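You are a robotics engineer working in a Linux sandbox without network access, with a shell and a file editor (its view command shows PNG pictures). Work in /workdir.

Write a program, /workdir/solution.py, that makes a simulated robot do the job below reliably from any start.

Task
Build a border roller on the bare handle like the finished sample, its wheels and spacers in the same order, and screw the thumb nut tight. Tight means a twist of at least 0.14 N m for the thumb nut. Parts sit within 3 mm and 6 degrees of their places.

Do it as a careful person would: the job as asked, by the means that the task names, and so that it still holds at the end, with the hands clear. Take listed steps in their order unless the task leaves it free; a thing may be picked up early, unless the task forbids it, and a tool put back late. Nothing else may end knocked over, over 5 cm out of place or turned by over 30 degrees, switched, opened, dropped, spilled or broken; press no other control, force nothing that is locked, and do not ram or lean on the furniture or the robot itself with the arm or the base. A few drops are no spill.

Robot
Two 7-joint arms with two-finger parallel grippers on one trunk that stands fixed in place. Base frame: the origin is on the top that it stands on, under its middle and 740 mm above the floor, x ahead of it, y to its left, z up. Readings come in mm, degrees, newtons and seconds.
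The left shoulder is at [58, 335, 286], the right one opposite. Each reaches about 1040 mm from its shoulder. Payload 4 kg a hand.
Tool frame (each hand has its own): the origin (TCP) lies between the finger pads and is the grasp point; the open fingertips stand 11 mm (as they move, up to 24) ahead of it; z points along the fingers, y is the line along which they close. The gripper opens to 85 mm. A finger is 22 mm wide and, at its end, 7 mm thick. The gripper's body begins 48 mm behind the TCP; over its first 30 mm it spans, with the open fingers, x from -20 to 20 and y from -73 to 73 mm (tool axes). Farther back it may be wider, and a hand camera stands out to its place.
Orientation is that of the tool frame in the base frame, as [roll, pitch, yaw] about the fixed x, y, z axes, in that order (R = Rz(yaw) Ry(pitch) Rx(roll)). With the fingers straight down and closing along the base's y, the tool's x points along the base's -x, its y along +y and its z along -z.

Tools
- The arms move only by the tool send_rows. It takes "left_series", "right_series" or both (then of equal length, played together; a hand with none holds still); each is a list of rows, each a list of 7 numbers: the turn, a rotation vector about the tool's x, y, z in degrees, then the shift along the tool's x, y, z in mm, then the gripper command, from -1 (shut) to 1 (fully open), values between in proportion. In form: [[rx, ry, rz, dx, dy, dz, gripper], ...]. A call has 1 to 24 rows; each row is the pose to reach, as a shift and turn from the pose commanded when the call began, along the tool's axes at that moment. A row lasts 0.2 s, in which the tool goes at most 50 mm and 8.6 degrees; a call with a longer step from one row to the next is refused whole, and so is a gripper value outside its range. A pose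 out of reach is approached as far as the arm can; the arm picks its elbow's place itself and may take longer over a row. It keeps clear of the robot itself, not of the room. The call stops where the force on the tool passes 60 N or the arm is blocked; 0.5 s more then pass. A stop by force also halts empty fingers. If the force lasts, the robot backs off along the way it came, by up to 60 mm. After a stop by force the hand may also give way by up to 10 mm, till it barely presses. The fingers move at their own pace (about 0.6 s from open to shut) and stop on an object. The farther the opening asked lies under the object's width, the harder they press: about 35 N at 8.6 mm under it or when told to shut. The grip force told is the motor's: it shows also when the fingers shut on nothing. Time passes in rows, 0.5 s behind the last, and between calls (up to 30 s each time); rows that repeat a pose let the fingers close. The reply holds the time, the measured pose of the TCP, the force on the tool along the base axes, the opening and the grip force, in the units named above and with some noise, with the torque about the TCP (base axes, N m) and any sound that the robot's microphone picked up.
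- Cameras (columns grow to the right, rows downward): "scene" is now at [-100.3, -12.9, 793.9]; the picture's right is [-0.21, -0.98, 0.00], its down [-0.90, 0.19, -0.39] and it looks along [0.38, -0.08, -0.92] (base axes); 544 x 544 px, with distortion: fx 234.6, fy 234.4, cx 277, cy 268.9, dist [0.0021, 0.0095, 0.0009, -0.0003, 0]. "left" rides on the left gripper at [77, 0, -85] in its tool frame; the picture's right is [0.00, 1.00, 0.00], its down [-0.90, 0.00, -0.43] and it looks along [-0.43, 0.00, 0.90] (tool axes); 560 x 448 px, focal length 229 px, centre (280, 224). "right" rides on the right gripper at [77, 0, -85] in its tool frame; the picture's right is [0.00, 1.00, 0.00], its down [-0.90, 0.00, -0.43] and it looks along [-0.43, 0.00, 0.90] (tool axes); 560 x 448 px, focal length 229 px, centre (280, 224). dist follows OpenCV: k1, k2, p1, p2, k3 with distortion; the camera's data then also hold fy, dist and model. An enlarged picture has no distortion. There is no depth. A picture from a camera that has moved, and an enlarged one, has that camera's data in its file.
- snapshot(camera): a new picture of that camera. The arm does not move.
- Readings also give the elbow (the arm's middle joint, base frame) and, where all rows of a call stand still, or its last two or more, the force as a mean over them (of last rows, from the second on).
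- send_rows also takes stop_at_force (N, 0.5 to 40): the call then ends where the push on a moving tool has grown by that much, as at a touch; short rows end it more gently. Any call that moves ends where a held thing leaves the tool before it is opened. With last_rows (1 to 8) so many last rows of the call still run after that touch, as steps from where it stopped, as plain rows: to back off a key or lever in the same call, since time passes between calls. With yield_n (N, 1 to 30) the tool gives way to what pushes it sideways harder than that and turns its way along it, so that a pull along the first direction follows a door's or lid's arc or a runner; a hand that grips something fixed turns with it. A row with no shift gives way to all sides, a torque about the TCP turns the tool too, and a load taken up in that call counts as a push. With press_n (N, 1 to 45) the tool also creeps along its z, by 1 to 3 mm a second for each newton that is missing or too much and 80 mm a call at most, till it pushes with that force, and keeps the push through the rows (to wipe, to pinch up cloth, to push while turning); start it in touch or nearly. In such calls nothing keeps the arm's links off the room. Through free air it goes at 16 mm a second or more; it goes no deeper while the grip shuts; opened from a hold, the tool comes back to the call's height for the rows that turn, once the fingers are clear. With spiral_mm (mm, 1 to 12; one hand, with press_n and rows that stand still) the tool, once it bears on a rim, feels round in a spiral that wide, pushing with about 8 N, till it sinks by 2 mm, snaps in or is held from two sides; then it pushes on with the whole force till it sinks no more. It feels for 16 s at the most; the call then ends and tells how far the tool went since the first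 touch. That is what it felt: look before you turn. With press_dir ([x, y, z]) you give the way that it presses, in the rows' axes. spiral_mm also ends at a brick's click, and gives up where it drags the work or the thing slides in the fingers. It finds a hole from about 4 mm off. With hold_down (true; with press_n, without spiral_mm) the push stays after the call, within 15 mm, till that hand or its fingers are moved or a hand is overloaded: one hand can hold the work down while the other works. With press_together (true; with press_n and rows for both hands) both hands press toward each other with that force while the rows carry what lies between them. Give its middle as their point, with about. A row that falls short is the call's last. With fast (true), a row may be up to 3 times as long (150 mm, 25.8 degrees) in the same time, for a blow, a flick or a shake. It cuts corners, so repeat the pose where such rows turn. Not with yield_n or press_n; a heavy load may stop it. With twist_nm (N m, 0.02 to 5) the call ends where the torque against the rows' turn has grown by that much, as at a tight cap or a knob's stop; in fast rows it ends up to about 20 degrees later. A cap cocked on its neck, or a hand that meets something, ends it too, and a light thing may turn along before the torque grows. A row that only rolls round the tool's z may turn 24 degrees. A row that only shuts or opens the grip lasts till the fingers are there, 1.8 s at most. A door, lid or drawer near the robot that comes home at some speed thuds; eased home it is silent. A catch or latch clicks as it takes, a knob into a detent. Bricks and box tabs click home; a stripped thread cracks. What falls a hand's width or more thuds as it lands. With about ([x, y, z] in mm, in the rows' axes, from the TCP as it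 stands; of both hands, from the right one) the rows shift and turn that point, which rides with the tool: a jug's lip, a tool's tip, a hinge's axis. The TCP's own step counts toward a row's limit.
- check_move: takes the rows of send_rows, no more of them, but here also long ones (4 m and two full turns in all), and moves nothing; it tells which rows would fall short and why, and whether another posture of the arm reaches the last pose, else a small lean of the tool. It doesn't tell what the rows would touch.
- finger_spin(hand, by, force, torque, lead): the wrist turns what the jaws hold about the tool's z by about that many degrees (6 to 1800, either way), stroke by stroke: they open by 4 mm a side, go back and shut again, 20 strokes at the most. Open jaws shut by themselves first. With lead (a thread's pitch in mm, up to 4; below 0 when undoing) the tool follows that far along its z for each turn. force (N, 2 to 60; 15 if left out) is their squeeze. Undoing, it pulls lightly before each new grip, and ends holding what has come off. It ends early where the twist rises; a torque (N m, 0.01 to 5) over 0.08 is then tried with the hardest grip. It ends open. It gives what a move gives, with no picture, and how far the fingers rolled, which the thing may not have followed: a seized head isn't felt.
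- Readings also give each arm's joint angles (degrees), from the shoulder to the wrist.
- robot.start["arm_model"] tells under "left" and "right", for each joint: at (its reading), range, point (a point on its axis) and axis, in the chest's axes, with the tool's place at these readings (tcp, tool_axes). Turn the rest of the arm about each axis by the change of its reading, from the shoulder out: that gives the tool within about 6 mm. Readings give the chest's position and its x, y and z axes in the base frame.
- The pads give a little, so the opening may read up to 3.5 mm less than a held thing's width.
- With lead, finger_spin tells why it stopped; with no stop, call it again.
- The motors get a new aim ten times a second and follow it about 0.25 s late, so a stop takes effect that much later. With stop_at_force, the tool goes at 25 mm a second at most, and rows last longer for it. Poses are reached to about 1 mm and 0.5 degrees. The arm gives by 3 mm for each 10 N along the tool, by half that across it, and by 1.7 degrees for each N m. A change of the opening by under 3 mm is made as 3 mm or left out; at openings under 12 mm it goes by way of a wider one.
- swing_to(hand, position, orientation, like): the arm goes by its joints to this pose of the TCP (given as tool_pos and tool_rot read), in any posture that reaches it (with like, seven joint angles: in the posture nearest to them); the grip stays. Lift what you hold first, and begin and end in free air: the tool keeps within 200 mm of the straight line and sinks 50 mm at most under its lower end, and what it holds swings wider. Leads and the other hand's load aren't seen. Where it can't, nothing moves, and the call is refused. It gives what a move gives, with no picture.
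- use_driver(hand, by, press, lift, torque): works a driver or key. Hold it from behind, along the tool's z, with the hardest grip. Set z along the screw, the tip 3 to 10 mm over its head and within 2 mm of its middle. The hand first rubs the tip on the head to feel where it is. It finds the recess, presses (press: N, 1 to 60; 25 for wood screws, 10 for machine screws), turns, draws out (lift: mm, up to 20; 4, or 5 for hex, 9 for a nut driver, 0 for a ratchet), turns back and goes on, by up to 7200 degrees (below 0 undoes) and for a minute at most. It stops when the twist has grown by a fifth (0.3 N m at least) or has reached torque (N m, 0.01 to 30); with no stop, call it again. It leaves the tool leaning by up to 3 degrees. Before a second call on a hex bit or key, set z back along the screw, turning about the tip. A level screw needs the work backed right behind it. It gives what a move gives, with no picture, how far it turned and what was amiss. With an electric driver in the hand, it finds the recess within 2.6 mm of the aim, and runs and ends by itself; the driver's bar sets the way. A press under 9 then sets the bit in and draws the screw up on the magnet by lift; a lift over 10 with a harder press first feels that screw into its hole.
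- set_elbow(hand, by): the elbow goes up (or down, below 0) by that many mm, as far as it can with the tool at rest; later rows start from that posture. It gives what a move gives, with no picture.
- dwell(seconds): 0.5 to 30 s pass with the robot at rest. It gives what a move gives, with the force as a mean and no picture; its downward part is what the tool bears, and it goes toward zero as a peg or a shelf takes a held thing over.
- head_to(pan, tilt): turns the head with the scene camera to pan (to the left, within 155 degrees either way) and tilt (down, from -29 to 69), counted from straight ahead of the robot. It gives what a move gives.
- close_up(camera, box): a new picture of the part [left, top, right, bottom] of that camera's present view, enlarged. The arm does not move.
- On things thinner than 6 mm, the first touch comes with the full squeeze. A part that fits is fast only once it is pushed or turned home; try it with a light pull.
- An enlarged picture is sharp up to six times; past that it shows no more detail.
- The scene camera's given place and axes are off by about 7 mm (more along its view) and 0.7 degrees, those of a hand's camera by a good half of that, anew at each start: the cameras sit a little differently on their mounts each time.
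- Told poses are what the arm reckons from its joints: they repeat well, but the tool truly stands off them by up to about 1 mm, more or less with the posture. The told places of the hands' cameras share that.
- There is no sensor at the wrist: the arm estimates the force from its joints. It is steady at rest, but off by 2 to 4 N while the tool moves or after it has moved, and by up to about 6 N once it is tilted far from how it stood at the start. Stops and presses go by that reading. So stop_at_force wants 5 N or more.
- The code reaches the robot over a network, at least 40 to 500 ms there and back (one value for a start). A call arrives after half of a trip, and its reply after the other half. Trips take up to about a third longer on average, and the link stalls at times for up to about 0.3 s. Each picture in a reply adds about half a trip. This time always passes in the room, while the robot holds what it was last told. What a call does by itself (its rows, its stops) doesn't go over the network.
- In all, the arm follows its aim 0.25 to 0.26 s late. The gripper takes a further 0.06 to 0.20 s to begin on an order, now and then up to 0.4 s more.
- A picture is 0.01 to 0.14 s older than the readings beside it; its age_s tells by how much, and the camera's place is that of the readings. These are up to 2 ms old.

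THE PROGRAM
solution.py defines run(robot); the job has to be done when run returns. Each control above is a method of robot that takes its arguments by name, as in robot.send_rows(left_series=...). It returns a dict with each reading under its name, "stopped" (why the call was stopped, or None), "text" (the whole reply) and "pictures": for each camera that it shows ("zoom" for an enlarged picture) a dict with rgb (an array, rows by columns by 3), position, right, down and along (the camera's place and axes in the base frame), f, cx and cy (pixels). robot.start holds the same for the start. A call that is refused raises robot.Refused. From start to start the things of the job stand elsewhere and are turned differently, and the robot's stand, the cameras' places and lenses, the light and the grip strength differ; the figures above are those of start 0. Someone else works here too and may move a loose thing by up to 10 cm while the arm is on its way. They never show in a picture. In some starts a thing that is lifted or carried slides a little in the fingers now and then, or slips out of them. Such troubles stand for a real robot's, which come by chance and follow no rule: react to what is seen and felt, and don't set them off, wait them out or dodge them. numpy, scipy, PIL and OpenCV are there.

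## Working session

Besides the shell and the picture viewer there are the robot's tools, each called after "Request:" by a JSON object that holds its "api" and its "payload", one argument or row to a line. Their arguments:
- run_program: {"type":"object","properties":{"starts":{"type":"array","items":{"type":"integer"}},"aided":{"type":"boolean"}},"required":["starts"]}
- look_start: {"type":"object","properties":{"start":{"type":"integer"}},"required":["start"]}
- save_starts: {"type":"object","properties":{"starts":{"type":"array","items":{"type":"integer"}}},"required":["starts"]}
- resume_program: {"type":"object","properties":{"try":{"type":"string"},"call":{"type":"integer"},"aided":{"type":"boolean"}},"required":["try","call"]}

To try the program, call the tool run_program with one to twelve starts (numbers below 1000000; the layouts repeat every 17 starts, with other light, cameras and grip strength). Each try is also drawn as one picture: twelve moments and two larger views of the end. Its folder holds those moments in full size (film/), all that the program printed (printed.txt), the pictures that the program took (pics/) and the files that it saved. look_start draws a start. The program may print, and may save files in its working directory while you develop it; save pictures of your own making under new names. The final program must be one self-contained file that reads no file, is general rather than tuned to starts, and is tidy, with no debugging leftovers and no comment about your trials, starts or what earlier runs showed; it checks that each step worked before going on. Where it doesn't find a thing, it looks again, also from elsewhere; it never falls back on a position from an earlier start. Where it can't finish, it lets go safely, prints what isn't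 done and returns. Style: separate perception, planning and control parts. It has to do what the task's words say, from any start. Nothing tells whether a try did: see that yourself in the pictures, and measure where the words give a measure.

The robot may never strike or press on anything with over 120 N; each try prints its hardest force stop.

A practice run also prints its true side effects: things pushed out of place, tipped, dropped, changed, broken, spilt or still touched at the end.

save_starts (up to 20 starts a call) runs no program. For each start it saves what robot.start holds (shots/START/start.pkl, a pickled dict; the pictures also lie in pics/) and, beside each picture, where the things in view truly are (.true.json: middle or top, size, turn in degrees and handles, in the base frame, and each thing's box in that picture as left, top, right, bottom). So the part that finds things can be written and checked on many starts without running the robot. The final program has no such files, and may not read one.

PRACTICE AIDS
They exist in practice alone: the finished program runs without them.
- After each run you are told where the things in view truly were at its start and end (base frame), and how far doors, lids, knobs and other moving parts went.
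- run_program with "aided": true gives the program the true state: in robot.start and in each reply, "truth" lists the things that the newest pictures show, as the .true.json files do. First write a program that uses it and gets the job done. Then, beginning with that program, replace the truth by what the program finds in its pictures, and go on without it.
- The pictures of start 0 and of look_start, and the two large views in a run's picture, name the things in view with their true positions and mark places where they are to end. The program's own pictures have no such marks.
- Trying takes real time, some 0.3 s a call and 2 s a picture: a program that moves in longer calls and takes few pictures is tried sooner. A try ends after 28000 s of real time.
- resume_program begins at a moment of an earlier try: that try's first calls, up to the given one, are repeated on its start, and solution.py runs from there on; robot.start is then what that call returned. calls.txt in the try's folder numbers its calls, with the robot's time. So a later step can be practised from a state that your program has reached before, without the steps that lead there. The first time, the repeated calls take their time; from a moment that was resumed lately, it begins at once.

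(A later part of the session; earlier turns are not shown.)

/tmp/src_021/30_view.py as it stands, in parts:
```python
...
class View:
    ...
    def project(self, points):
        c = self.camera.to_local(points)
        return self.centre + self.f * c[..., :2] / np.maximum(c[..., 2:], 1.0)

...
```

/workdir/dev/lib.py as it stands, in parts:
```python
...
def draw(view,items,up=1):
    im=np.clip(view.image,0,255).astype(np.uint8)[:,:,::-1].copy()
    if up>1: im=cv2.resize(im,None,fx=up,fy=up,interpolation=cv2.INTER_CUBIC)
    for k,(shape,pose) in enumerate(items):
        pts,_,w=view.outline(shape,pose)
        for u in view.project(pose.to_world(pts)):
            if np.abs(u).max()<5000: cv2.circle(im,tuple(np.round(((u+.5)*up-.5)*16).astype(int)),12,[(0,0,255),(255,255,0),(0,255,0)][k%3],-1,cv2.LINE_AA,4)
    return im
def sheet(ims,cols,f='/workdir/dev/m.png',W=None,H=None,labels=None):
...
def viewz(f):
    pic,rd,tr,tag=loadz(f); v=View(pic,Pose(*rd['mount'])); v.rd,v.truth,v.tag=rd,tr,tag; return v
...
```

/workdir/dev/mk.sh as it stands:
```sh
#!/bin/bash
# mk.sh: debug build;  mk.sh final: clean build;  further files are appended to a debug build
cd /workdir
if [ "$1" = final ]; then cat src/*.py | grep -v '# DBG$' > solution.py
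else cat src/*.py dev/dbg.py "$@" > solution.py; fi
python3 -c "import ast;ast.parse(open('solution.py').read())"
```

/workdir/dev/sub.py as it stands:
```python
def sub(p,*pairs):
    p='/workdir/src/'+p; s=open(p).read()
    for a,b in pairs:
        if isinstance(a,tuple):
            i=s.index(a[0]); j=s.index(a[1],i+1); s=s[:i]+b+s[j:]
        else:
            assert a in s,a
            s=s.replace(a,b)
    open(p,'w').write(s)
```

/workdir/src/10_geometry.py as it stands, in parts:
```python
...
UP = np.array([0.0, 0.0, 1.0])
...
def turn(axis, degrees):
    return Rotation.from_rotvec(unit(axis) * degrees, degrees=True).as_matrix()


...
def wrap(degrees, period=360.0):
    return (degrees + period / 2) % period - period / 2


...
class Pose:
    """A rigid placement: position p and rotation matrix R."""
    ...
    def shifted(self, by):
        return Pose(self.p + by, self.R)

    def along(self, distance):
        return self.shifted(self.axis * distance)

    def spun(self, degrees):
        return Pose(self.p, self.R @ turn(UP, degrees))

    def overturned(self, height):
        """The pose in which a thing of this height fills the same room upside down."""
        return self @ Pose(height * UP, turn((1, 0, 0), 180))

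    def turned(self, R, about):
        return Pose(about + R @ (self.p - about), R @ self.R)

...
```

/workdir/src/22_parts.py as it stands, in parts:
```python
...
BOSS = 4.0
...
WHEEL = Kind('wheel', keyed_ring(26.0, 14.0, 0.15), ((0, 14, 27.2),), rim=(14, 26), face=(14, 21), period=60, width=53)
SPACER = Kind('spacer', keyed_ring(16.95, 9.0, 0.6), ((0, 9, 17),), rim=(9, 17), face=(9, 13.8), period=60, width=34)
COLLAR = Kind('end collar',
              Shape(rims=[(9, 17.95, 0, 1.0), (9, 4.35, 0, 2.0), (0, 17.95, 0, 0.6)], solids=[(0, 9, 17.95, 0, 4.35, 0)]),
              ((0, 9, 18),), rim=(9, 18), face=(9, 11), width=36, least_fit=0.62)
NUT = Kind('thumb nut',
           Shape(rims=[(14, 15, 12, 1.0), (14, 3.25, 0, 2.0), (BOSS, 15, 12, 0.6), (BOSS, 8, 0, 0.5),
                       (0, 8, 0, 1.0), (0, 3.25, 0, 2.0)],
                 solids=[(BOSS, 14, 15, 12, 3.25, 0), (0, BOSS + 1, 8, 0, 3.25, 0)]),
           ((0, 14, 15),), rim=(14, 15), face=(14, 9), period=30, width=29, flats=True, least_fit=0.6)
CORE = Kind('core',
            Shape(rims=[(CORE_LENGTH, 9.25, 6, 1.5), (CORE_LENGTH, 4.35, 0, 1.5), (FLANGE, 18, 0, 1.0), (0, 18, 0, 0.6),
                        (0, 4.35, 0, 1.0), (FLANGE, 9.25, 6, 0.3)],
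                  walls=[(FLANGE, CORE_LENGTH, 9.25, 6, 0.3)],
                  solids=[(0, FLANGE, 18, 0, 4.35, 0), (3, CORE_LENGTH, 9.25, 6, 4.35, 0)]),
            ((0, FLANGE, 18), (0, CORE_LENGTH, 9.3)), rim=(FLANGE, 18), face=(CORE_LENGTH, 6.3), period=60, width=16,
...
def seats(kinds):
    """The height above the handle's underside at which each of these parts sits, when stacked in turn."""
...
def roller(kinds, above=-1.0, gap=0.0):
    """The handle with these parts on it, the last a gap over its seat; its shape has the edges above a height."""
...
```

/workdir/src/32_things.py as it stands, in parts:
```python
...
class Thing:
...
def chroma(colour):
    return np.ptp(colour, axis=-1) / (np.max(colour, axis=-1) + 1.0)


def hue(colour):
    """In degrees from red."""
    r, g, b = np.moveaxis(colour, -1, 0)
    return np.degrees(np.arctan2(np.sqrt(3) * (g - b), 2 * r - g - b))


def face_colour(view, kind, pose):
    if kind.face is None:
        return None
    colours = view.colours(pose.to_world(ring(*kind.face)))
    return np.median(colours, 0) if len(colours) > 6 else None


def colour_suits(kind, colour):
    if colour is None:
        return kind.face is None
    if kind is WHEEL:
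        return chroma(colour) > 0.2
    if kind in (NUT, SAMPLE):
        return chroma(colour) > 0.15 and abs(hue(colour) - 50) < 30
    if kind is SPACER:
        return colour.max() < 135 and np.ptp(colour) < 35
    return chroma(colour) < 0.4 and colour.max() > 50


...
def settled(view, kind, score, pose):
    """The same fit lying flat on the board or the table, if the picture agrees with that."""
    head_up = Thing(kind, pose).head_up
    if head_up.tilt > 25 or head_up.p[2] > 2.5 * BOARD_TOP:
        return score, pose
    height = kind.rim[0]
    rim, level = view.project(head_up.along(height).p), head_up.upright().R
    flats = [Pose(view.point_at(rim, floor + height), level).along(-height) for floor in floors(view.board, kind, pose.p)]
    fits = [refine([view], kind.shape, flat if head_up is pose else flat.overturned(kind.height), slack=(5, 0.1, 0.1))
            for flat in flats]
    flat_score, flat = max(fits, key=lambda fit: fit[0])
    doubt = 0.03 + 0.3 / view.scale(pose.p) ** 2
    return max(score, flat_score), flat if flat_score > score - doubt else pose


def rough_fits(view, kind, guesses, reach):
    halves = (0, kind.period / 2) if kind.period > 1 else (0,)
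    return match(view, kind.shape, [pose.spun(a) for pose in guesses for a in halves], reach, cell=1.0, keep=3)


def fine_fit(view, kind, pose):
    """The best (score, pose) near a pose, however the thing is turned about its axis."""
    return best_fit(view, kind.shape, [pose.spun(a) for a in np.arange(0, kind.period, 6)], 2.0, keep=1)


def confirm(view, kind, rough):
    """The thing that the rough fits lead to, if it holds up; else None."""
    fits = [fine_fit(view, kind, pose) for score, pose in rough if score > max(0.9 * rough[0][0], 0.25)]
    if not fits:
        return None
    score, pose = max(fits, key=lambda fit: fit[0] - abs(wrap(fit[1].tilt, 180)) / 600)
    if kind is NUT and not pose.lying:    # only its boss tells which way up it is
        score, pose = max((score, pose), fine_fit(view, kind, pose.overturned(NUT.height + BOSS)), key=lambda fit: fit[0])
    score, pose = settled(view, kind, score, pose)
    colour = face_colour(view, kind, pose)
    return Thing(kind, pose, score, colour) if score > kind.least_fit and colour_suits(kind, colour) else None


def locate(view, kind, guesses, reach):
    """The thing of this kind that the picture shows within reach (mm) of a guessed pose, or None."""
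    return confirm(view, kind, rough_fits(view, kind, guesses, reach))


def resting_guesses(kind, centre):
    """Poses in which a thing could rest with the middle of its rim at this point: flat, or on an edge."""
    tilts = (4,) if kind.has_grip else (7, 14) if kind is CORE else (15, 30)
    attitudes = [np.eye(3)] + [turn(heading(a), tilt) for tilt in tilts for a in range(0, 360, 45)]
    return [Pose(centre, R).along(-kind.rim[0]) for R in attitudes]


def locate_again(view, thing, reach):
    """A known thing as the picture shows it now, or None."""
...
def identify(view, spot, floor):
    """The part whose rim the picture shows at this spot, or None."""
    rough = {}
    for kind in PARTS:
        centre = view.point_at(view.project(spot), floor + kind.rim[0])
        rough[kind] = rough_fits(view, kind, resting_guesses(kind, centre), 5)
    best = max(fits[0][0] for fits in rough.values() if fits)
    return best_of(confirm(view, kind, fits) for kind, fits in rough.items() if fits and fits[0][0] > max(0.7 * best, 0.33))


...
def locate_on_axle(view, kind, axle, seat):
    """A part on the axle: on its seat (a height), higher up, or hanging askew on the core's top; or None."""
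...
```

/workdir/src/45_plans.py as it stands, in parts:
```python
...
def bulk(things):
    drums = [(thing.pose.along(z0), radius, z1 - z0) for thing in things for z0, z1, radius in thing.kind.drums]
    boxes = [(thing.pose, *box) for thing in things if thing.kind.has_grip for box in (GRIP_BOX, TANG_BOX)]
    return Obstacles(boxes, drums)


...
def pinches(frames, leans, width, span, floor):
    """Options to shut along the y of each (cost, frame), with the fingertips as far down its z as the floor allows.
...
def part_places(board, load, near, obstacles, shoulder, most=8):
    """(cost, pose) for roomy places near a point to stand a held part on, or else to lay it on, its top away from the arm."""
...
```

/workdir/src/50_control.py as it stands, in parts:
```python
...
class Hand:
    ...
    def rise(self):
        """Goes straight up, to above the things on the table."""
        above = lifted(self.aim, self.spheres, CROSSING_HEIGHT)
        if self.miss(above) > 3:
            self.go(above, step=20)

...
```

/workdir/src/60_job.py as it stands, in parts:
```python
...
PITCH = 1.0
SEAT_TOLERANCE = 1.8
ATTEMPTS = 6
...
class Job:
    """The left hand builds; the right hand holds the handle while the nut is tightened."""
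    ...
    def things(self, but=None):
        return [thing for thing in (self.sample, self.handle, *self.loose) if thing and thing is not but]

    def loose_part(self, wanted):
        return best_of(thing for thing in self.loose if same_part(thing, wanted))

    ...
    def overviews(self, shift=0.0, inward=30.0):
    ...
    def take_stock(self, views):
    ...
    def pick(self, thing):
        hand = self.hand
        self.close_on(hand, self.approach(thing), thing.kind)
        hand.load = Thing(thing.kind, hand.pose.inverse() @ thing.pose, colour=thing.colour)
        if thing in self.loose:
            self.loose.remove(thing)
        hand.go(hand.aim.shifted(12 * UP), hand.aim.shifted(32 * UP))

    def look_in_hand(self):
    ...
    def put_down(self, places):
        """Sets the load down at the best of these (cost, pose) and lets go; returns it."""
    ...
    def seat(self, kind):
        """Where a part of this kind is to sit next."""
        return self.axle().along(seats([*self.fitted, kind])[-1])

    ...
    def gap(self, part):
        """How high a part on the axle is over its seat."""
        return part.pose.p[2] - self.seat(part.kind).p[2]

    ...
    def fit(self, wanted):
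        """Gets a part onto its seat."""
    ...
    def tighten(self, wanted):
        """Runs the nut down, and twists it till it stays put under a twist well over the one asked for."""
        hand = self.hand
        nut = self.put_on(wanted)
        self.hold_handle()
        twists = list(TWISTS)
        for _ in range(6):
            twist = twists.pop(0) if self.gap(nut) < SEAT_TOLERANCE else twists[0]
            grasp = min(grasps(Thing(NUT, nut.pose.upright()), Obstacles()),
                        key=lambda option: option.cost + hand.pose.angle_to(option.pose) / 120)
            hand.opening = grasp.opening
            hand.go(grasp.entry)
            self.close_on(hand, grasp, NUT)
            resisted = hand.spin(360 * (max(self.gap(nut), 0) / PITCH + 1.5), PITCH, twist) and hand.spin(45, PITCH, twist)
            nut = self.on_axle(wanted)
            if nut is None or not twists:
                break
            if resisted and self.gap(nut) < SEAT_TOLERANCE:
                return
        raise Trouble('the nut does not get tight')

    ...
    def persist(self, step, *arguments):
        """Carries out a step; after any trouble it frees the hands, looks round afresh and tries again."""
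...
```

View /workdir/dev/m.png

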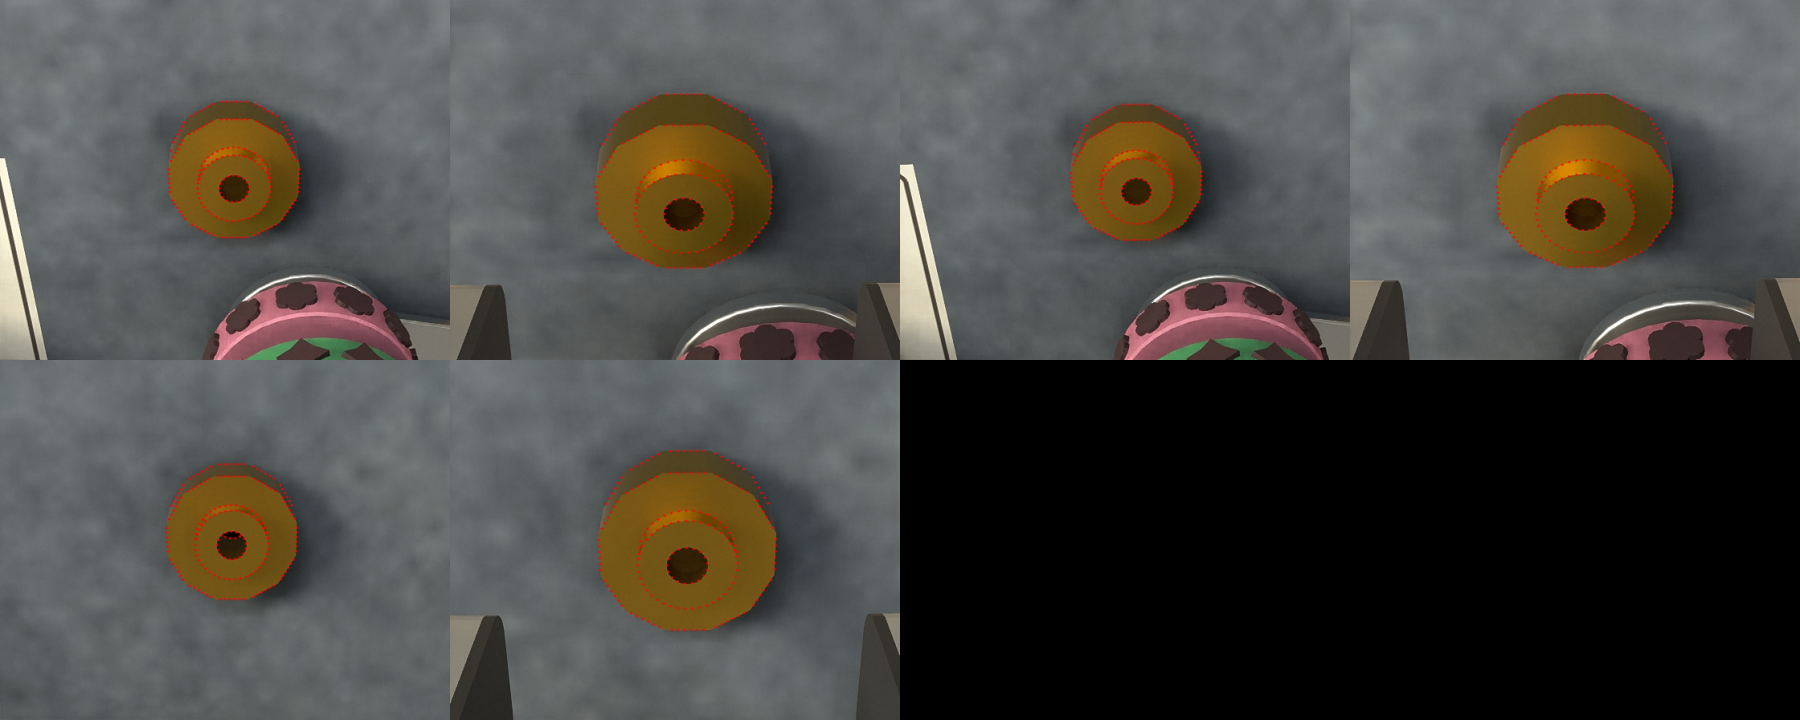

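```bash
cd /workdir; cat > /tmp/t.py <<'E'
exec(open('/workdir/dev/lib.py').read())
v=viewz('runs/022_start6/z0311.pkl'); t=[t for t in v.truth if t['name']=='thumb nut'][0]; print(t)
p=Pose(np.array(t['centre'])-[0,0,7]); ims=[]
for reach in (5,10,20):
    rs=rough_fits(v,NUT,resting_guesses(NUT,p.along(14).p),reach)
    print([(round(s,2),q.p,round(q.tilt),round(fine_fit(v,NUT,q)[0],2)) for s,q in rs])
    ims.append(draw(v,[(NUT.shape,q) for s,q in rs]))
print(fine_fit(v,NUT,p)[0])
sheet(ims,3,W=600,H=480)
E
python3 /tmp/t.py
```

```text
{'name': 'thumb nut', 'centre': [448.0, 88.0, 15.0], 'size': [30.0, 30.0, 14.0], 'yaw': -148.0, 'tilt': 0, 'foot_top_z': [8.0, 22.0]}
[(0.63, array([452.38,  89.27,   8.48]), 15, 0.62), (0.6, array([454.72,  88.97,   9.88]), 30, 0.52), (0.59, array([451.59,  90.86,   8.48]), 15, 0.55)]
[(0.63, array([452.38,  89.27,   8.48]), 15, 0.62), (0.6, array([454.72,  88.97,   9.88]), 30, 0.52), (0.59, array([451.59,  90.86,   8.48]), 15, 0.55)]
[(0.63, array([452.38,  89.27,   8.48]), 15, 0.62), (0.6, array([454.72,  88.97,   9.88]), 30, 0.52), (0.59, array([451.59,  90.86,   8.48]), 15, 0.55)]
0.9381663642343916
```

View /workdir/dev/m.png

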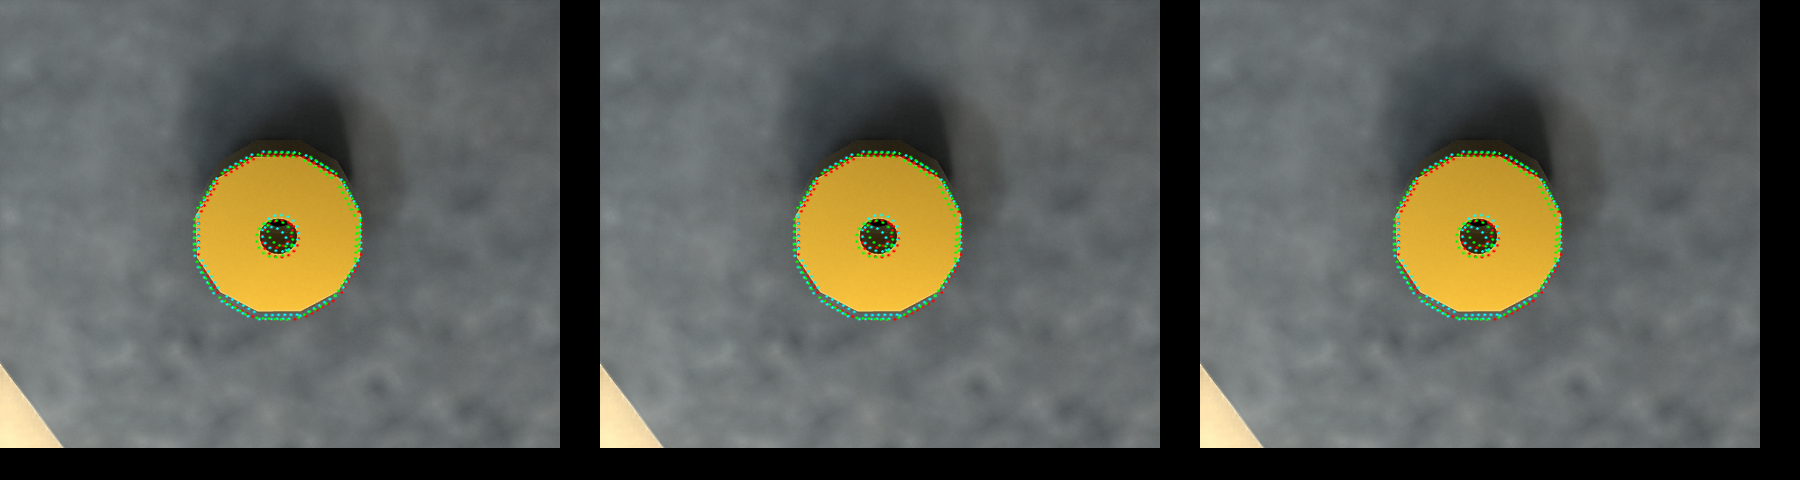

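```bash
cd /workdir; cat > /tmp/e7.py <<'E'
import sys; sys.path.insert(0,'dev')
from sub import sub
sub('32_things.py',
("head_up.tilt > 25 or","pose.lying or"),
(("    score, pose = max(fits, key=lambda fit: fit[0] - abs(","    colour = face_colour(view, kind, pose)\n    return Thing"),
'''    score, pose = settled(view, kind, *max(fits, key=lambda fit: fit[0] - abs(wrap(fit[1].tilt, 180)) / 600))
    if kind is NUT and not pose.lying:    # only the faint edges of its boss tell that it is upside down
        twin = settled(view, kind, *fine_fit(view, kind, pose.overturned(NUT.height + BOSS)))
        score, pose = max((score, pose), twin, key=lambda fit: fit[0] + fit[1].tilt / 3600)
'''))
E
python3 /tmp/e7.py
cat > dev/t_again.py <<'E'
# every close look at a part: does it agree with the truth?
exec(open('/workdir/dev/lib.py').read())
import re,multiprocessing as mp
K={'core':CORE,'wheel':WHEEL,'spacer':SPACER,'end collar':COLLAR,'thumb nut':NUT}
def one(a):
    f,name=a; v=viewz(f); kind=K[name]
    ts=[t for t in v.truth if name in t['name'] and 'centre' in t]
    if not ts: return None
    t=min(ts,key=lambda t:np.linalg.norm(v.project(np.array(t['centre']))-v.size/2))
    if np.linalg.norm(v.project(np.array(t['centre']))-v.size/2)>120 or 60<t['tilt']<120: return None
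    rng=np.random.default_rng(1)
    s=locate_again(v,Thing(kind,Pose(np.array(t['centre'])+rng.uniform(-3,3,3)*[1,1,.5]-kind.height/2*UP)),10)
    tt=t['tilt'] if kind is NUT else abs(wrap(t['tilt'],180))
    bad=s is None or abs(s.pose.tilt-tt)>4 or np.linalg.norm(s.middle-t['centre'])>2.5
    return (f[5:],name,t['centre'],t['tilt'],s and (round(s.score,2),s.middle,round(s.pose.tilt))) if bad else 0
T=[(f'{run}/z{int(m):04d}.pkl',n) for run in sorted(sum([glob.glob('runs/'+r) for r in sys.argv[1:]],[])) for m,n in re.findall(r'# (\d+) close_up left again (.*)',open(run+'/log.txt').read()) if n in K]
with mp.Pool(2) as p:
    R=p.map(one,T)
print(len(T),'ok',R.count(0))
for r in R:
    if r: print(*r)
E
cat > dev/t_seat.py <<'E'
# every look at a seat: is what is seen on the axle truly there?
exec(open('/workdir/dev/lib.py').read())
import re,multiprocessing as mp
def log(*a): pass
K={'core':CORE,'wheel':WHEEL,'spacer':SPACER,'end collar':COLLAR,'thumb nut':NUT}
ORDER=[CORE,WHEEL,SPACER,WHEEL,SPACER,WHEEL,COLLAR,NUT]
def one(a):
    f,name,n,top,key,old=a; v=viewz(f); kind=K[name]; fitted=ORDER[:n]
    axle=Pose(top-85*UP).spun(key); v.blockers=[(roller(fitted).shape,axle)]
    t0=time.time(); s=locate_on_axle(v,kind,axle,seats([*fitted,kind])[-1])
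    if (s is None)!=(old=='None'): return f[5:],name,n,old,s and (round(s.score,2),s.middle-axle.p,round(s.pose.tilt),s.colour)
T=[]
for run in sorted(sum([glob.glob('runs/'+r) for r in sys.argv[1:]],[])):
    n=0; last='core'
    for top,key,m,name,old in re.findall(r'spindle \[.*?\] \[(.*?)\] \S+ (\S+)\n# (\d+) close_up left seat\nseat ([a-z ]+) (None|\()',open(run+'/log.txt').read()):
        if name!=last: n+=1; last=name
        T.append((f'{run}/z{int(m):04d}.pkl',name,n,np.array(top.split(),float),float(key),old))
with mp.Pool(2) as p:
    R=p.map(one,T)
print(len(T))
for r in R:
    if r: print(*r)
E
export OMP_NUM_THREADS=1 OPENBLAS_NUM_THREADS=1; time python3 dev/t_again.py '02[12]_*';  time python3 dev/t_seat.py '02[12]_*'
```

```text
389 ok 368
021_start13/z0176.pkl spacer [187.0, -69.0, 13.0] 0 None
021_start7/z0108.pkl spacer [145.0, -6.0, 11.0] 26 None
022_start12/z0070.pkl core [431.0, 39.0, 40.0] 0 (0.91, array([429.47,  38.38,  41.96]), 0)
022_start12/z0072.pkl core [431.0, 39.0, 40.0] 0 (0.91, array([429.19,  38.16,  41.73]), 0)
358
022_start11/z0175.pkl spacer 2 None (0.63, array([-2.52, -0.34, 72.8 ]), 23, array([41. , 41.5, 39. ], dtype=float32))
022_start6/z0391.pkl thumb nut 7 None (0.6, array([-0.57,  0.56, 87.39]), 1, array([202.5, 162.5,  55. ], dtype=float32))
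022_start6/z0438.pkl thumb nut 7 None (0.65, array([-0.99, -0.33, 87.11]), 0, array([147.5, 109.5,  29.5], dtype=float32))
022_start6/z0476.pkl thumb nut 7 None (0.62, array([-0.45, -0.05, 86.46]), 1, array([168.5, 126. ,  35. ], dtype=float32))
022_start6/z0492.pkl thumb nut 7 None (0.62, array([-0.32, -0.17, 86.37]), 1, array([146. , 108. ,  29.5], dtype=float32))
real	0m44.017s
user	1m24.279s
sys	0m2.289s

real	1m44.818s
user	3m22.579s
sys	0m2.564s
```

```bash
cd /workdir; grep -A1 "# 176 close" runs/021_start13/log.txt;  grep -A1 "# 108 close" runs/021_start7/log.txt; cat > /tmp/t.py <<'E'
exec(open('/workdir/dev/lib.py').read())
ims=[]
for f,c in (('021_start13/z0176',[187,-69,13]),('021_start7/z0108',[145,-6,11])):
    v=viewz(f'runs/{f}.pkl'); p=Pose(np.array(c)+np.random.default_rng(1).uniform(-3,3,3)*[1,1,.5]-4.5*UP)
    rs=rough_fits(v,SPACER,[p]+resting_guesses(SPACER,p.along(9).p),10)
    fs=[fine_fit(v,SPACER,q) for s,q in rs]
    print([(round(s,2),q.p,round(q.tilt),round(f[0],2),round(f[1].tilt),face_colour(v,SPACER,f[1])) for (s,q),f in zip(rs,fs)])
    ims.append(draw(v,[(SPACER.shape,q) for s,q in fs[:1]],2))
sheet(ims,2,W=800,H=640)
E
python3 /tmp/t.py
```

```text
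# 176 close_up left again spacer
again spacer None
# 108 close_up left again spacer
again spacer (0.74, array([146.06,  -8.51,   7.54]), 25.8, 75.8)
[(0.49, array([186.64, -70.39,   7.43]), 0, 0.86, 0, array([136.5, 133.5, 132.5], dtype=float32)), (0.49, array([186.64, -70.39,   7.43]), 0, 0.86, 0, array([136.5, 133.5, 132.5], dtype=float32)), (0.42, array([186.73, -71.9 ,   7.74]), 15, 0.86, 0, array([136.5, 133.5, 132.5], dtype=float32))]
[(0.46, array([142.47,  -6.84,   6.64]), 30, 0.32, 28, array([38. , 39.5, 42.5], dtype=float32)), (0.46, array([143.75,  -5.57,   5.74]), 15, 0.34, 19, array([38. , 39. , 41.5], dtype=float32)), (0.46, array([145.39,  -7.21,   5.43]), 0, 0.32, 8, array([37., 38., 42.], dtype=float32))]
```

View /workdir/dev/m.png

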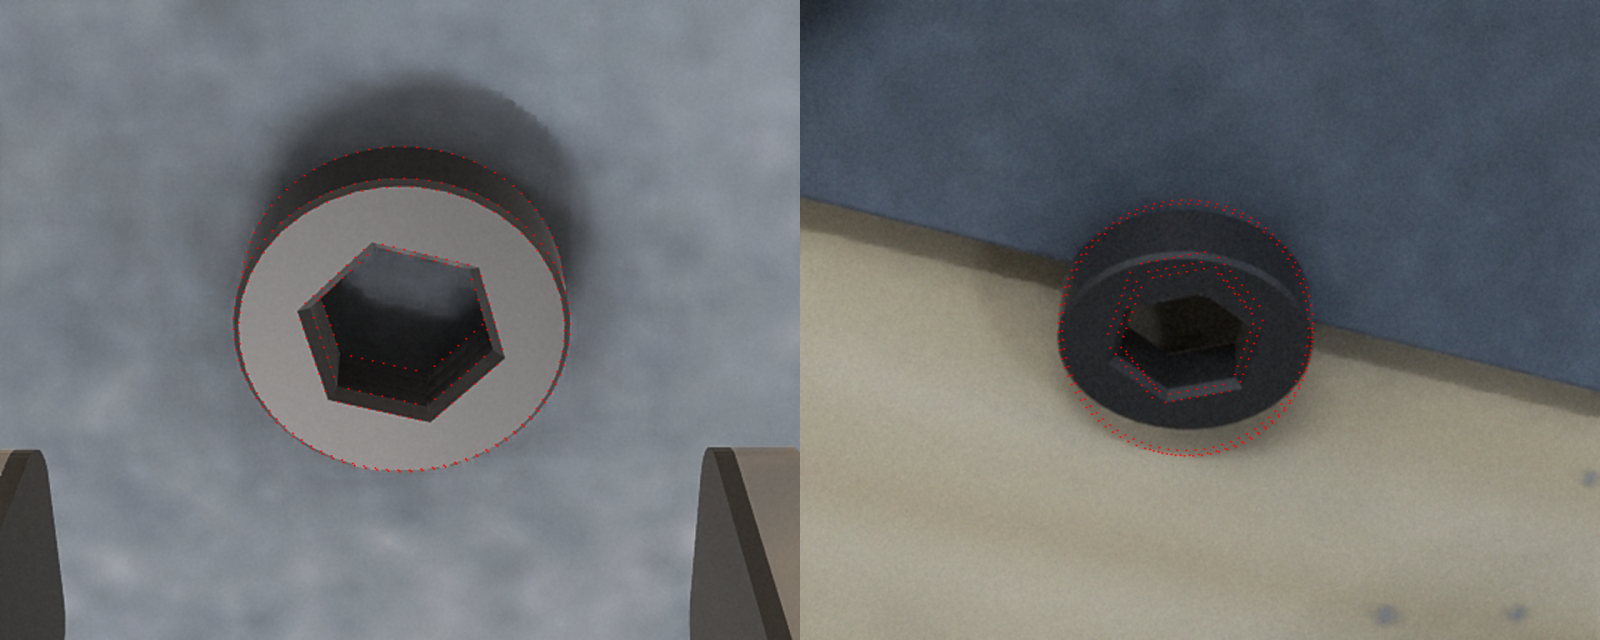

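```bash
cd /workdir; cat > /tmp/t.py <<'E'
exec(open('/workdir/dev/lib.py').read())
import re,collections
K={'roller core':CORE,'black spacer':SPACER,'end collar':COLLAR,'thumb nut':NUT}
D=collections.defaultdict(list)
for run in sorted(glob.glob('runs/02[012]_*')):
    for m,tag in re.findall(r'# (\d+) close_up left (again|seat)',open(run+'/log.txt').read()):
        v=viewz(f'{run}/z{int(m):04d}.pkl')
        ts=[t for t in v.truth if 'centre' in t and ('pattern wheel' in t['name'] or t['name'] in K) and abs(wrap(t['tilt'],180))<3]
        if tag=='seat':
            ts=[t for t in ts if t['centre'][2]>24 and 'core' not in t['name']]; ts=sorted(ts,key=lambda t:-t['centre'][2])[:1]
        else: ts=[t for t in ts if np.linalg.norm(v.project(np.array(t['centre']))-v.size/2)<100]
        for t in ts:
            k=K.get(t['name'],WHEEL); c=face_colour(v,k,Pose(np.array(t['centre'])-k.height/2*UP))
            if c is not None: D[t['name']].append((c.max(),np.ptp(c),chroma(c),hue(c)))
for k,x in D.items():
    x=np.array(x); print(k,len(x)); 
    for n,col in zip(('max','ptp','chroma','hue'),x.T): print('   ',n,np.percentile(col,[0,2,10,50,90,98,100]))
E
python3 /tmp/t.py
```

```text
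roller core 56
    max [ 82.5  102.05 158.5  190.75 235.5  252.9  254.  ]
    ptp [ 1.    2.05  5.75 14.   26.   35.4  36.  ]
    chroma [0.01 0.01 0.03 0.08 0.13 0.25 0.43]
    hue [-178.13 -176.17 -166.69   45.19  156.98  172.68  180.  ]
pink pattern wheel 106
    max [ 52.    60.   151.25 189.75 231.   248.6  254.5 ]
    ptp [19.   21.05 51.75 68.25 89.   96.95 99.5 ]
    chroma [0.24 0.3  0.33 0.37 0.39 0.4  0.5 ]
    hue [-35.5  -32.29 -31.25 -17.97  -7.6  138.53 145.28]
black spacer 192
    max [ 41.    44.82  49.55  66.25  90.8  132.45 141.  ]
    ptp [ 0.    0.    0.5   4.   10.95 66.95 84.5 ]
    chroma [0.   0.   0.01 0.06 0.15 0.54 0.62]
    hue [-169.11 -160.89 -152.18  -26.71   78.92  155.4   180.  ]
green pattern wheel 94
    max [ 86.    98.93 119.3  142.75 167.35 185.71 190.5 ]
    ptp [47.5  53.29 56.15 65.5  73.35 79.84 87.  ]
    chroma [0.37 0.38 0.4  0.45 0.49 0.56 0.68]
    hue [ 41.29  45.88 129.59 139.71 149.46 151.2  151.71]
yellow pattern wheel 86
    max [135.   143.25 169.5  201.25 240.   252.65 254.5 ]
    ptp [ 93.    94.5  108.25 136.5  161.75 167.8  169.5 ]
    chroma [0.5  0.57 0.63 0.67 0.7  0.71 0.71]
    hue [44.69 44.83 45.32 47.19 51.31 52.94 55.1 ]
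end collar 107
    max [117.   122.56 133.   166.5  212.9  237.58 254.  ]
    ptp [ 0.5   1.    2.8   8.   20.   21.94 25.  ]
    chroma [0.   0.01 0.01 0.05 0.1  0.12 0.13]
    hue [-174.79 -169.22 -151.35   40.89   62.91  132.23  180.  ]
thumb nut 122
    max [ 92.    97.26 107.05 145.   212.25 253.5  255.  ]
    ptp [ 70.5   75.31  83.05 110.75 143.75 162.69 186.5 ]
    chroma [0.44 0.56 0.68 0.76 0.79 0.85 0.91]
    hue [38.81 39.73 41.15 42.32 46.85 52.09 57.76]
```

```bash
cd /workdir; cat > /tmp/e8.py <<'E'
import sys; sys.path.insert(0,'dev')
from sub import sub
sub('32_things.py',
("colour.max() < 135 and","colour.max() < 185 and"),
("def rough_fits(view, kind, guesses, reach):","def rough_fits(view, kind, guesses, reach, keep):"),
("reach, cell=1.0, keep=3)","reach, cell=1.0, keep=keep)"),
("rough_fits(view, kind, guesses, reach))","rough_fits(view, kind, guesses, reach, keep=8))"),
("resting_guesses(kind, centre), 5)\n    best","resting_guesses(kind, centre), 5, keep=4)\n    best"))
sub('60_job.py',
("        return part.pose.p[2] - self.seat(part.kind).p[2]","        return abs(part.pose.p[2] - self.seat(part.kind).p[2])"),
('"""How high a part on the axle is over its seat."""','"""How far a part on the axle is from its seat."""'),
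("(max(self.gap(nut), 0) / PITCH","(self.gap(nut) / PITCH"))
E
python3 /tmp/e8.py; export OMP_NUM_THREADS=1 OPENBLAS_NUM_THREADS=1; time python3 dev/t_again.py '02[12]_*'; grep -h "^seat .*(" runs/02[12]_*/log.txt | sed 's/array//; s/[][(),]/ /g' | awk '{n=NF; k=$2; z=$(n-1); if(!(k in lo)||z<lo[k])lo[k]=z; if(z<3&&(!(k in hi)||z>hi[k]))hi[k]=z} END{for(k in lo)print k,lo[k],hi[k]}'
```

```text
389 ok 370
022_start12/z0070.pkl core [431.0, 39.0, 40.0] 0 (0.91, array([429.47,  38.38,  41.96]), 0)
022_start12/z0072.pkl core [431.0, 39.0, 40.0] 0 (0.91, array([429.19,  38.16,  41.73]), 0)
end 0.05 1.44
core -0.25 1.47
spacer -1.05 0.68
wheel -0.83 1.34
thumb -3.49 1.3
real	0m40.787s
user	1m18.612s
sys	0m1.933s
```

```bash
cd /workdir; grep -h "^seat .*(" runs/02[12]_*/log.txt | sed 's/array//; s/[][(),]/ /g' | awk '{print $2, $(NF-1)}' | python3 -c "
import sys,collections,numpy as np
D=collections.defaultdict(list)
for l in sys.stdin: k,z=l.split(); D[k].append(float(z))
for k,x in D.items(): x=np.sort(x); print(k,len(x),x[:5],np.median(x),x[x<3][-5:],x[x>=3])"
sed -i 's/^SEAT_TOLERANCE = 1.8/SEAT_TOLERANCE = 2.2/' src/60_job.py; grep -n "TROUBLE" runs/022_start6/log.txt | head -20; grep -n "DROP" runs/022_start6/log.txt; grep -n "^# 3[12][0-9] " runs/022_start6/log.txt | cut -c1-110
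```

```text
core 17 [-0.25 -0.15 -0.03 -0.02  0.  ] 0.15 [0.39 0.49 0.54 0.65 1.47] []
wheel 51 [-0.83 -0.69 -0.65 -0.54 -0.53] -0.07 [0.56 0.64 0.81 1.23 1.34] []
spacer 34 [-1.05 -0.87 -0.77 -0.67 -0.66] -0.41 [0.03 0.13 0.14 0.42 0.68] []
end 17 [0.05 0.07 0.38 0.44 0.47] 0.58 [1.07 1.28 1.29 1.41 1.44] []
thumb 39 [-3.49 -3.01 -2.94 -2.86 -2.65] 0.42 [0.32 0.42 0.44 1.23 1.3 ] [3.1  3.25 3.3  3.36 3.58 4.11 4.16 4.3  4.33 4.36 4.54 4.63 4.77 4.78
 4.85 5.02]
71:TROUBLE the core slipped out of the fingers
118:TROUBLE the wheel slipped out of the fingers
159:TROUBLE the wheel slipped out of the fingers
238:TROUBLE the spacer slipped out of the fingers
344:TROUBLE the spacer slipped out of the fingers
448:TROUBLE the end collar slipped out of the fingers
520:TROUBLE the thumb nut slipped out of the fingers
554:TROUBLE the thumb nut slipped out of the fingers
628:TROUBLE the thumb nut is not on the axle
688:TROUBLE the nut does not get tight
737:TROUBLE the nut does not get tight
798:TROUBLE the thumb nut is nowhere in sight
68:DROP core [370.49 142.46 146.2 ]
115:DROP wheel [397.92 181.96 140.06]
156:DROP wheel [391.55 189.37  69.18]
235:DROP spacer [526.01 148.62 147.65]
341:DROP spacer [531.26 147.74  63.94]
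445:DROP end collar [ 122.64 -199.62   36.  ]
517:DROP thumb nut [370.65 143.08 151.  ]
551:DROP thumb nut [418.15 118.88  45.79]
505:# 310 615.6 send_rows left  [448.3, 88.4, 126.6] [180.0, 0.0, -163.6] F [-1.7, -0.7, -0.3] T [0.04, -0.34,
506:# 311 close_up left again thumb nut
509:# 312 617.9 send_rows left  [448.3, 87.8, 75.9] [180.0, 0.1, -163.6] F [-1.3, -0.2, 1.9] T [-0.03, -0.28, 
510:# 313 close_up left again thumb nut
512:# 314 619.0 send_rows left  [447.1, 88.9, 58.0] [180.0, 0.0, -163.6] F [-1.5, -0.9, 1.1] T [0.18, -0.42, 0
513:# 315 620.6 send_rows left {'stop_at_force': 7.0} [447.8, 88.8, 36.0] [180.0, 0.1, -163.6] F [-0.6, -0.5, 
514:# 316 622.8 send_rows left  [447.8, 88.9, 36.3] [180.0, 0.1, -163.6] F [-0.7, -0.1, 1.7] T [0.04, -0.3, 0.
515:# 317 623.8 send_rows left  [446.8, 89.4, 68.5] [-180.0, 0.1, -163.5] F [0.5, -0.8, -0.1] T [0.05, -0.11, 
518:# 318 626.7 send_rows left  [370.3, 142.3, 143.7] [179.9, 0.3, -153.6] F [-0.4, -0.4, 2.2] T [0.06, -0.25,
519:# 319 628.3 send_rows left  [370.3, 142.3, 143.6] [179.9, 0.3, -153.6] F [-0.4, -0.4, 2.2] T [0.06, -0.24,
521:# 320 631.7 send_rows left  [574.4, 314.7, 298.1] [-179.8, -0.3, -135.0] F [-1.6, -1.0, 1.5] T [0.01, -0.4
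522:# 321 close_up left survey
523:# 322 633.8 send_rows left  [464.5, 204.2, 299.0] [179.9, -0.1, -135.0] F [-1.3, 0.2, 0.4] T [0.09, -0.33,
524:# 323 close_up left survey
525:# 324 635.8 send_rows left  [354.7, 94.4, 299.6] [179.9, -0.1, -135.1] F [-0.9, 0.6, 0.5] T [0.11, -0.29, 
526:# 325 close_up left survey
527:# 326 637.8 send_rows left  [245.2, -15.2, 299.7] [179.8, -0.1, -135.0] F [0.9, 0.6, 1.2] T [-0.07, -0.03,
528:# 327 close_up left survey
529:# 328 639.9 send_rows left  [135.3, -125.4, 299.6] [179.9, -0.1, -135.0] F [0.1, 0.6, 0.9] T [-0.1, -0.14,
530:# 329 close_up left survey
```

```bash
cd /workdir; cat > dev/flip.py <<'E'

# practice only: turns the nut over first, to try the recovery
def _flip(self):
    hand=self.hand; nut=self.loose_part(Thing(NUT,None))
    g0=globals()['grasps']
    def g(thing,floor):
        fr=[(0,thing.pose.along(3).spun(a)) for a in np.arange(0,360,30)+15-90]
        return pinches(fr,(45,-45),29,11,floor)
    globals()['grasps']=g
    try: self.pick(nut)
    finally: globals()['grasps']=g0
    self.look_in_hand()
    spots=[(c,p) for c,p in part_places(self.board,hand.load,hand.pose.p,bulk(self.things()),hand.linkage.shoulder) if p.tilt>80]
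    places=[]
    for c,p in spots:
        mid=p.along(7).p; q=p.turned(turn(np.cross(UP,p.axis),32),mid).shifted(8*UP); places.append((c,q))
    t=self.put_down(places); log('FLIPPED',t.pose.tilt)
    hand.rise(); self.take_stock(self.overviews())
def _build(self):
    self.persist(self.study)
    self.persist(_flip,self)
    if SHORT:
        self.persist(self.fetch,Thing(NUT,None)); log('FETCHED'); self.look_in_hand(); return
    while self.to_fit:
        self.persist(self.tighten if self.to_fit[0].kind is NUT else self.fit, self.to_fit[0])
        self.to_fit.pop(0)
Job.build=_build
SHORT=True
E
dev/mk.sh dev/flip.py; cat dev/lg.sh dev/tr.sh
```

```text
#!/bin/bash
# lg.sh run [from-pattern]: compact log
sed -n "/${2:-^mount}/,\$p" /workdir/runs/$1/log.txt | grep -v close_up | sed -e 's/send_rows //; s/ left / L /; s/ right / R /; s/, /,/g' | cut -c1-${3:-230}
#!/bin/bash
# tr.sh run [before] [after]: the log round each trouble
grep -v close_up /workdir/runs/$1/log.txt | sed -e 's/send_rows //; s/ left / L /; s/ right / R /; s/, /,/g; s/ T \[[^]]*\]//; s/ q \[[^]]*\]//; s/array//g' | grep -B${2:-4} -A${3:-0} TROUBLE | cut -c1-${4:-170}
```

Request:
{"api": "run_program", "payload": {
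  "starts": [2,4,6],
  "aided": true
}}

```text
start 2: the program ran to its end; ended at 285 s after 154 calls; force stops 0; side effects: none; picture: runs/023_start2/film.png
truly, at the start (base frame, mm): roller handle middle [342.0, 123.0, 54.0], turned 45.0 degrees; roller core middle [264.0, 2.0, 40.0], turned -10.0 degrees; pink pattern wheel middle [502.0, 113.0, 15.0], turned 45.0 degrees; black spacer middle [292.0, -111.0, 13.0], turned -5.0 degrees; green pattern wheel middle [130.0, -131.0, 15.0], turned -29.0 degrees; black spacer middle [634.0, 221.0, 13.0], turned -139.0 degrees; yellow pattern wheel middle [388.0, -40.0, 15.0], turned 129.0 degrees; end collar middle [176.0, -199.0, 13.0], turned -53.0 degrees; thumb nut middle [465.0, 64.0, 15.0], turned 155.0 degrees; sample roller middle [486.0, 267.0, 56.0], turned 45.0 degrees; green t-shirt middle [416.0, 422.0, 23.0], its own corners (two of the hem, then the upper outer ends) [[493.0, 373.0, 2.0], [485.0, 464.0, 15.0], [439.0, 523.0, 11.0], [369.0, 325.0, 1.0]], the middle of its top edge [364.0, 521.0, 14.0], 24% lying open; lantern post middle [613.0, 542.0, 65.0], turned 45.0 degrees; roller parts board middle [371.0, 67.0, 4.0], turned 45.0 degrees; lantern post middle [574.0, 581.0, 65.0], turned 45.0 degrees; lantern post middle [653.0, 582.0, 65.0], turned 45.0 degrees; lantern post middle [614.0, 621.0, 65.0], turned 45.0 degrees
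truly, at the end (base frame, mm): roller handle middle [342.0, 123.0, 54.0], turned 45.0 degrees; roller core middle [264.0, 2.0, 40.0], turned -10.0 degrees; pink pattern wheel middle [502.0, 113.0, 15.0], turned 45.0 degrees; black spacer middle [292.0, -111.0, 13.0], turned -5.0 degrees; green pattern wheel middle [130.0, -132.0, 15.0], turned -29.0 degrees; black spacer middle [634.0, 221.0, 13.0], turned -139.0 degrees; yellow pattern wheel middle [388.0, -40.0, 15.0], turned 129.0 degrees; end collar middle [176.0, -199.0, 13.0], turned -53.0 degrees; thumb nut middle [392.0, 88.0, 15.0], turned 150.0 degrees; green t-shirt middle [416.0, 422.0, 23.0], its own corners (two of the hem, then the upper outer ends) [[493.0, 373.0, 2.0], [485.0, 464.0, 15.0], [439.0, 523.0, 11.0], [369.0, 325.0, 1.0]], the middle of its top edge [364.0, 521.0, 14.0], 24% lying open; sample roller middle [486.0, 267.0, 56.0], turned 45.0 degrees; lantern post middle [574.0, 581.0, 65.0], turned 45.0 degrees; lantern post middle [613.0, 542.0, 65.0], turned 45.0 degrees; purple lantern panel middle [558.0, 637.0, 57.0], turned 45.0 degrees; green lantern panel middle [534.0, 661.0, 57.0], turned 45.0 degrees; purple lantern panel middle [510.0, 685.0, 57.0], turned 45.0 degrees
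Trying again: the thumb nut is not where it was.
Trying again: the left hand has no room to work.
Trying again: the left hand has no room to work.
Trying again: the left hand has no room to work.
Trying again: the thumb nut is not where it was.
Giving up: the left hand has no room to work. Not done: fitting core, wheel, spacer, wheel, spacer, wheel, end collar, thumb nut; tightening the thumb nut.

start 4: the program ran to its end; ended at 364 s after 165 calls; force stops 0; side effects: none; picture: runs/023_start4/film.png
truly, at the start (base frame, mm): roller handle middle [361.0, 64.0, 54.0], turned -145.0 degrees; roller core middle [198.0, 34.0, 40.0], turned 110.0 degrees; pink pattern wheel middle [535.0, 88.0, 15.0], turned -173.0 degrees; black spacer middle [147.0, 7.0, 9.0], turned 132.0 degrees; green pattern wheel middle [211.0, -148.0, 15.0], turned 24.0 degrees; black spacer middle [597.0, 151.0, 13.0], turned 148.0 degrees; yellow pattern wheel middle [392.0, -56.0, 15.0], turned -57.0 degrees; end collar middle [100.0, -124.0, 13.0], turned 138.0 degrees; thumb nut middle [442.0, 53.0, 15.0], turned -135.0 degrees; sample roller middle [486.0, 267.0, 56.0], turned 45.0 degrees; roller parts board middle [371.0, 67.0, 4.0], turned 45.0 degrees; green t-shirt middle [416.0, 422.0, 23.0], its own corners (two of the hem, then the upper outer ends) [[493.0, 373.0, 2.0], [485.0, 464.0, 15.0], [439.0, 523.0, 11.0], [369.0, 325.0, 1.0]], the middle of its top edge [364.0, 521.0, 14.0], 24% lying open; lantern post middle [613.0, 542.0, 65.0], turned 45.0 degrees; lantern post middle [574.0, 581.0, 65.0], turned 45.0 degrees; lantern post middle [653.0, 582.0, 65.0], turned 45.0 degrees
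truly, at the end (base frame, mm): roller handle middle [361.0, 64.0, 54.0], turned -145.0 degrees; roller core middle [198.0, 34.0, 40.0], turned 110.0 degrees; pink pattern wheel middle [535.0, 88.0, 15.0], turned -173.0 degrees; black spacer middle [147.0, 7.0, 9.0], turned 132.0 degrees; green pattern wheel middle [211.0, -148.0, 15.0], turned 24.0 degrees; black spacer middle [597.0, 151.0, 13.0], turned 148.0 degrees; yellow pattern wheel middle [392.0, -56.0, 15.0], turned -57.0 degrees; end collar middle [100.0, -124.0, 13.0], turned 138.0 degrees; thumb nut middle [595.0, 248.0, 15.0], turned -149.0 degrees; green t-shirt middle [416.0, 422.0, 23.0], its own corners (two of the hem, then the upper outer ends) [[493.0, 373.0, 2.0], [485.0, 464.0, 15.0], [439.0, 523.0, 11.0], [369.0, 325.0, 1.0]], the middle of its top edge [364.0, 521.0, 14.0], 24% lying open; sample roller middle [486.0, 267.0, 56.0], turned 45.0 degrees; lantern post middle [574.0, 581.0, 65.0], turned 45.0 degrees; lantern post middle [613.0, 542.0, 65.0], turned 45.0 degrees; purple lantern panel middle [558.0, 637.0, 57.0], turned 45.0 degrees; green lantern panel middle [534.0, 661.0, 57.0], turned 45.0 degrees; purple lantern panel middle [510.0, 685.0, 57.0], turned 45.0 degrees
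Trying again: the left hand has no room to work.
Trying again: the left hand has no room to work.
Trying again: the left hand has no room to work.
Trying again: the thumb nut is not where it was.
Trying again: the left hand has no room to work.
Giving up: the left hand has no room to work. Not done: fitting core, wheel, spacer, wheel, spacer, wheel, end collar, thumb nut; tightening the thumb nut.

start 6: the program ran to its end; ended at 615 s after 273 calls; force stops 0; side effects: none; picture: runs/023_start6/film.png
truly, at the start (base frame, mm): roller handle middle [317.0, 107.0, 54.0], turned -147.0 degrees; roller core middle [367.0, 39.0, 40.0], turned 118.0 degrees; pink pattern wheel middle [582.0, 258.0, 15.0], turned -137.0 degrees; black spacer middle [134.0, -28.0, 13.0], turned -98.0 degrees; green pattern wheel middle [243.0, -163.0, 15.0], turned -122.0 degrees; black spacer middle [592.0, 159.0, 13.0], turned -32.0 degrees; yellow pattern wheel middle [172.0, 89.0, 7.0], turned 67.0 degrees; end collar middle [123.0, -200.0, 5.0], turned 147.0 degrees; thumb nut middle [448.0, 88.0, 15.0], turned -148.0 degrees; sample roller middle [486.0, 267.0, 56.0], turned 45.0 degrees; green t-shirt middle [416.0, 421.0, 23.0], its own corners (two of the hem, then the upper outer ends) [[493.0, 372.0, 2.0], [485.0, 464.0, 15.0], [439.0, 523.0, 11.0], [369.0, 325.0, 1.0]], the middle of its top edge [364.0, 520.0, 14.0], 24% lying open; roller parts board middle [371.0, 67.0, 4.0], turned 45.0 degrees; lantern post middle [613.0, 542.0, 65.0], turned 45.0 degrees; lantern post middle [574.0, 581.0, 65.0], turned 45.0 degrees; lantern post middle [653.0, 582.0, 65.0], turned 45.0 degrees; lantern post middle [614.0, 621.0, 65.0], turned 45.0 degrees
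truly, at the end (base frame, mm): roller handle middle [317.0, 107.0, 54.0], turned -147.0 degrees; roller core middle [367.0, 39.0, 40.0], turned 118.0 degrees; pink pattern wheel middle [582.0, 258.0, 15.0], turned -138.0 degrees; black spacer middle [134.0, -28.0, 13.0], turned -98.0 degrees; green pattern wheel middle [243.0, -163.0, 15.0], turned -122.0 degrees; black spacer middle [592.0, 159.0, 13.0], turned -32.0 degrees; yellow pattern wheel middle [172.0, 89.0, 7.0], turned 67.0 degrees; end collar middle [123.0, -200.0, 5.0], turned 147.0 degrees; thumb nut middle [467.0, 121.0, 23.0], turned 150.0 degrees; green t-shirt middle [416.0, 421.0, 23.0], its own corners (two of the hem, then the upper outer ends) [[493.0, 372.0, 2.0], [485.0, 464.0, 15.0], [439.0, 523.0, 11.0], [369.0, 325.0, 1.0]], the middle of its top edge [364.0, 520.0, 14.0], 24% lying open; sample roller middle [486.0, 267.0, 56.0], turned 45.0 degrees; lantern post middle [574.0, 581.0, 65.0], turned 45.0 degrees; lantern post middle [613.0, 542.0, 65.0], turned 45.0 degrees; purple lantern panel middle [558.0, 637.0, 57.0], turned 45.0 degrees; green lantern panel middle [534.0, 661.0, 57.0], turned 45.0 degrees; purple lantern panel middle [510.0, 685.0, 57.0], turned 45.0 degrees
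Trying again: the thumb nut is not where it was.
Trying again: the thumb nut is nowhere in sight.
Trying again: the thumb nut is nowhere in sight.
Trying again: the thumb nut is nowhere in sight.
Trying again: the thumb nut is nowhere in sight.
Giving up: the thumb nut is nowhere in sight. Not done: fitting core, wheel, spacer, wheel, spacer, wheel, end collar, thumb nut; tightening the thumb nut.
```

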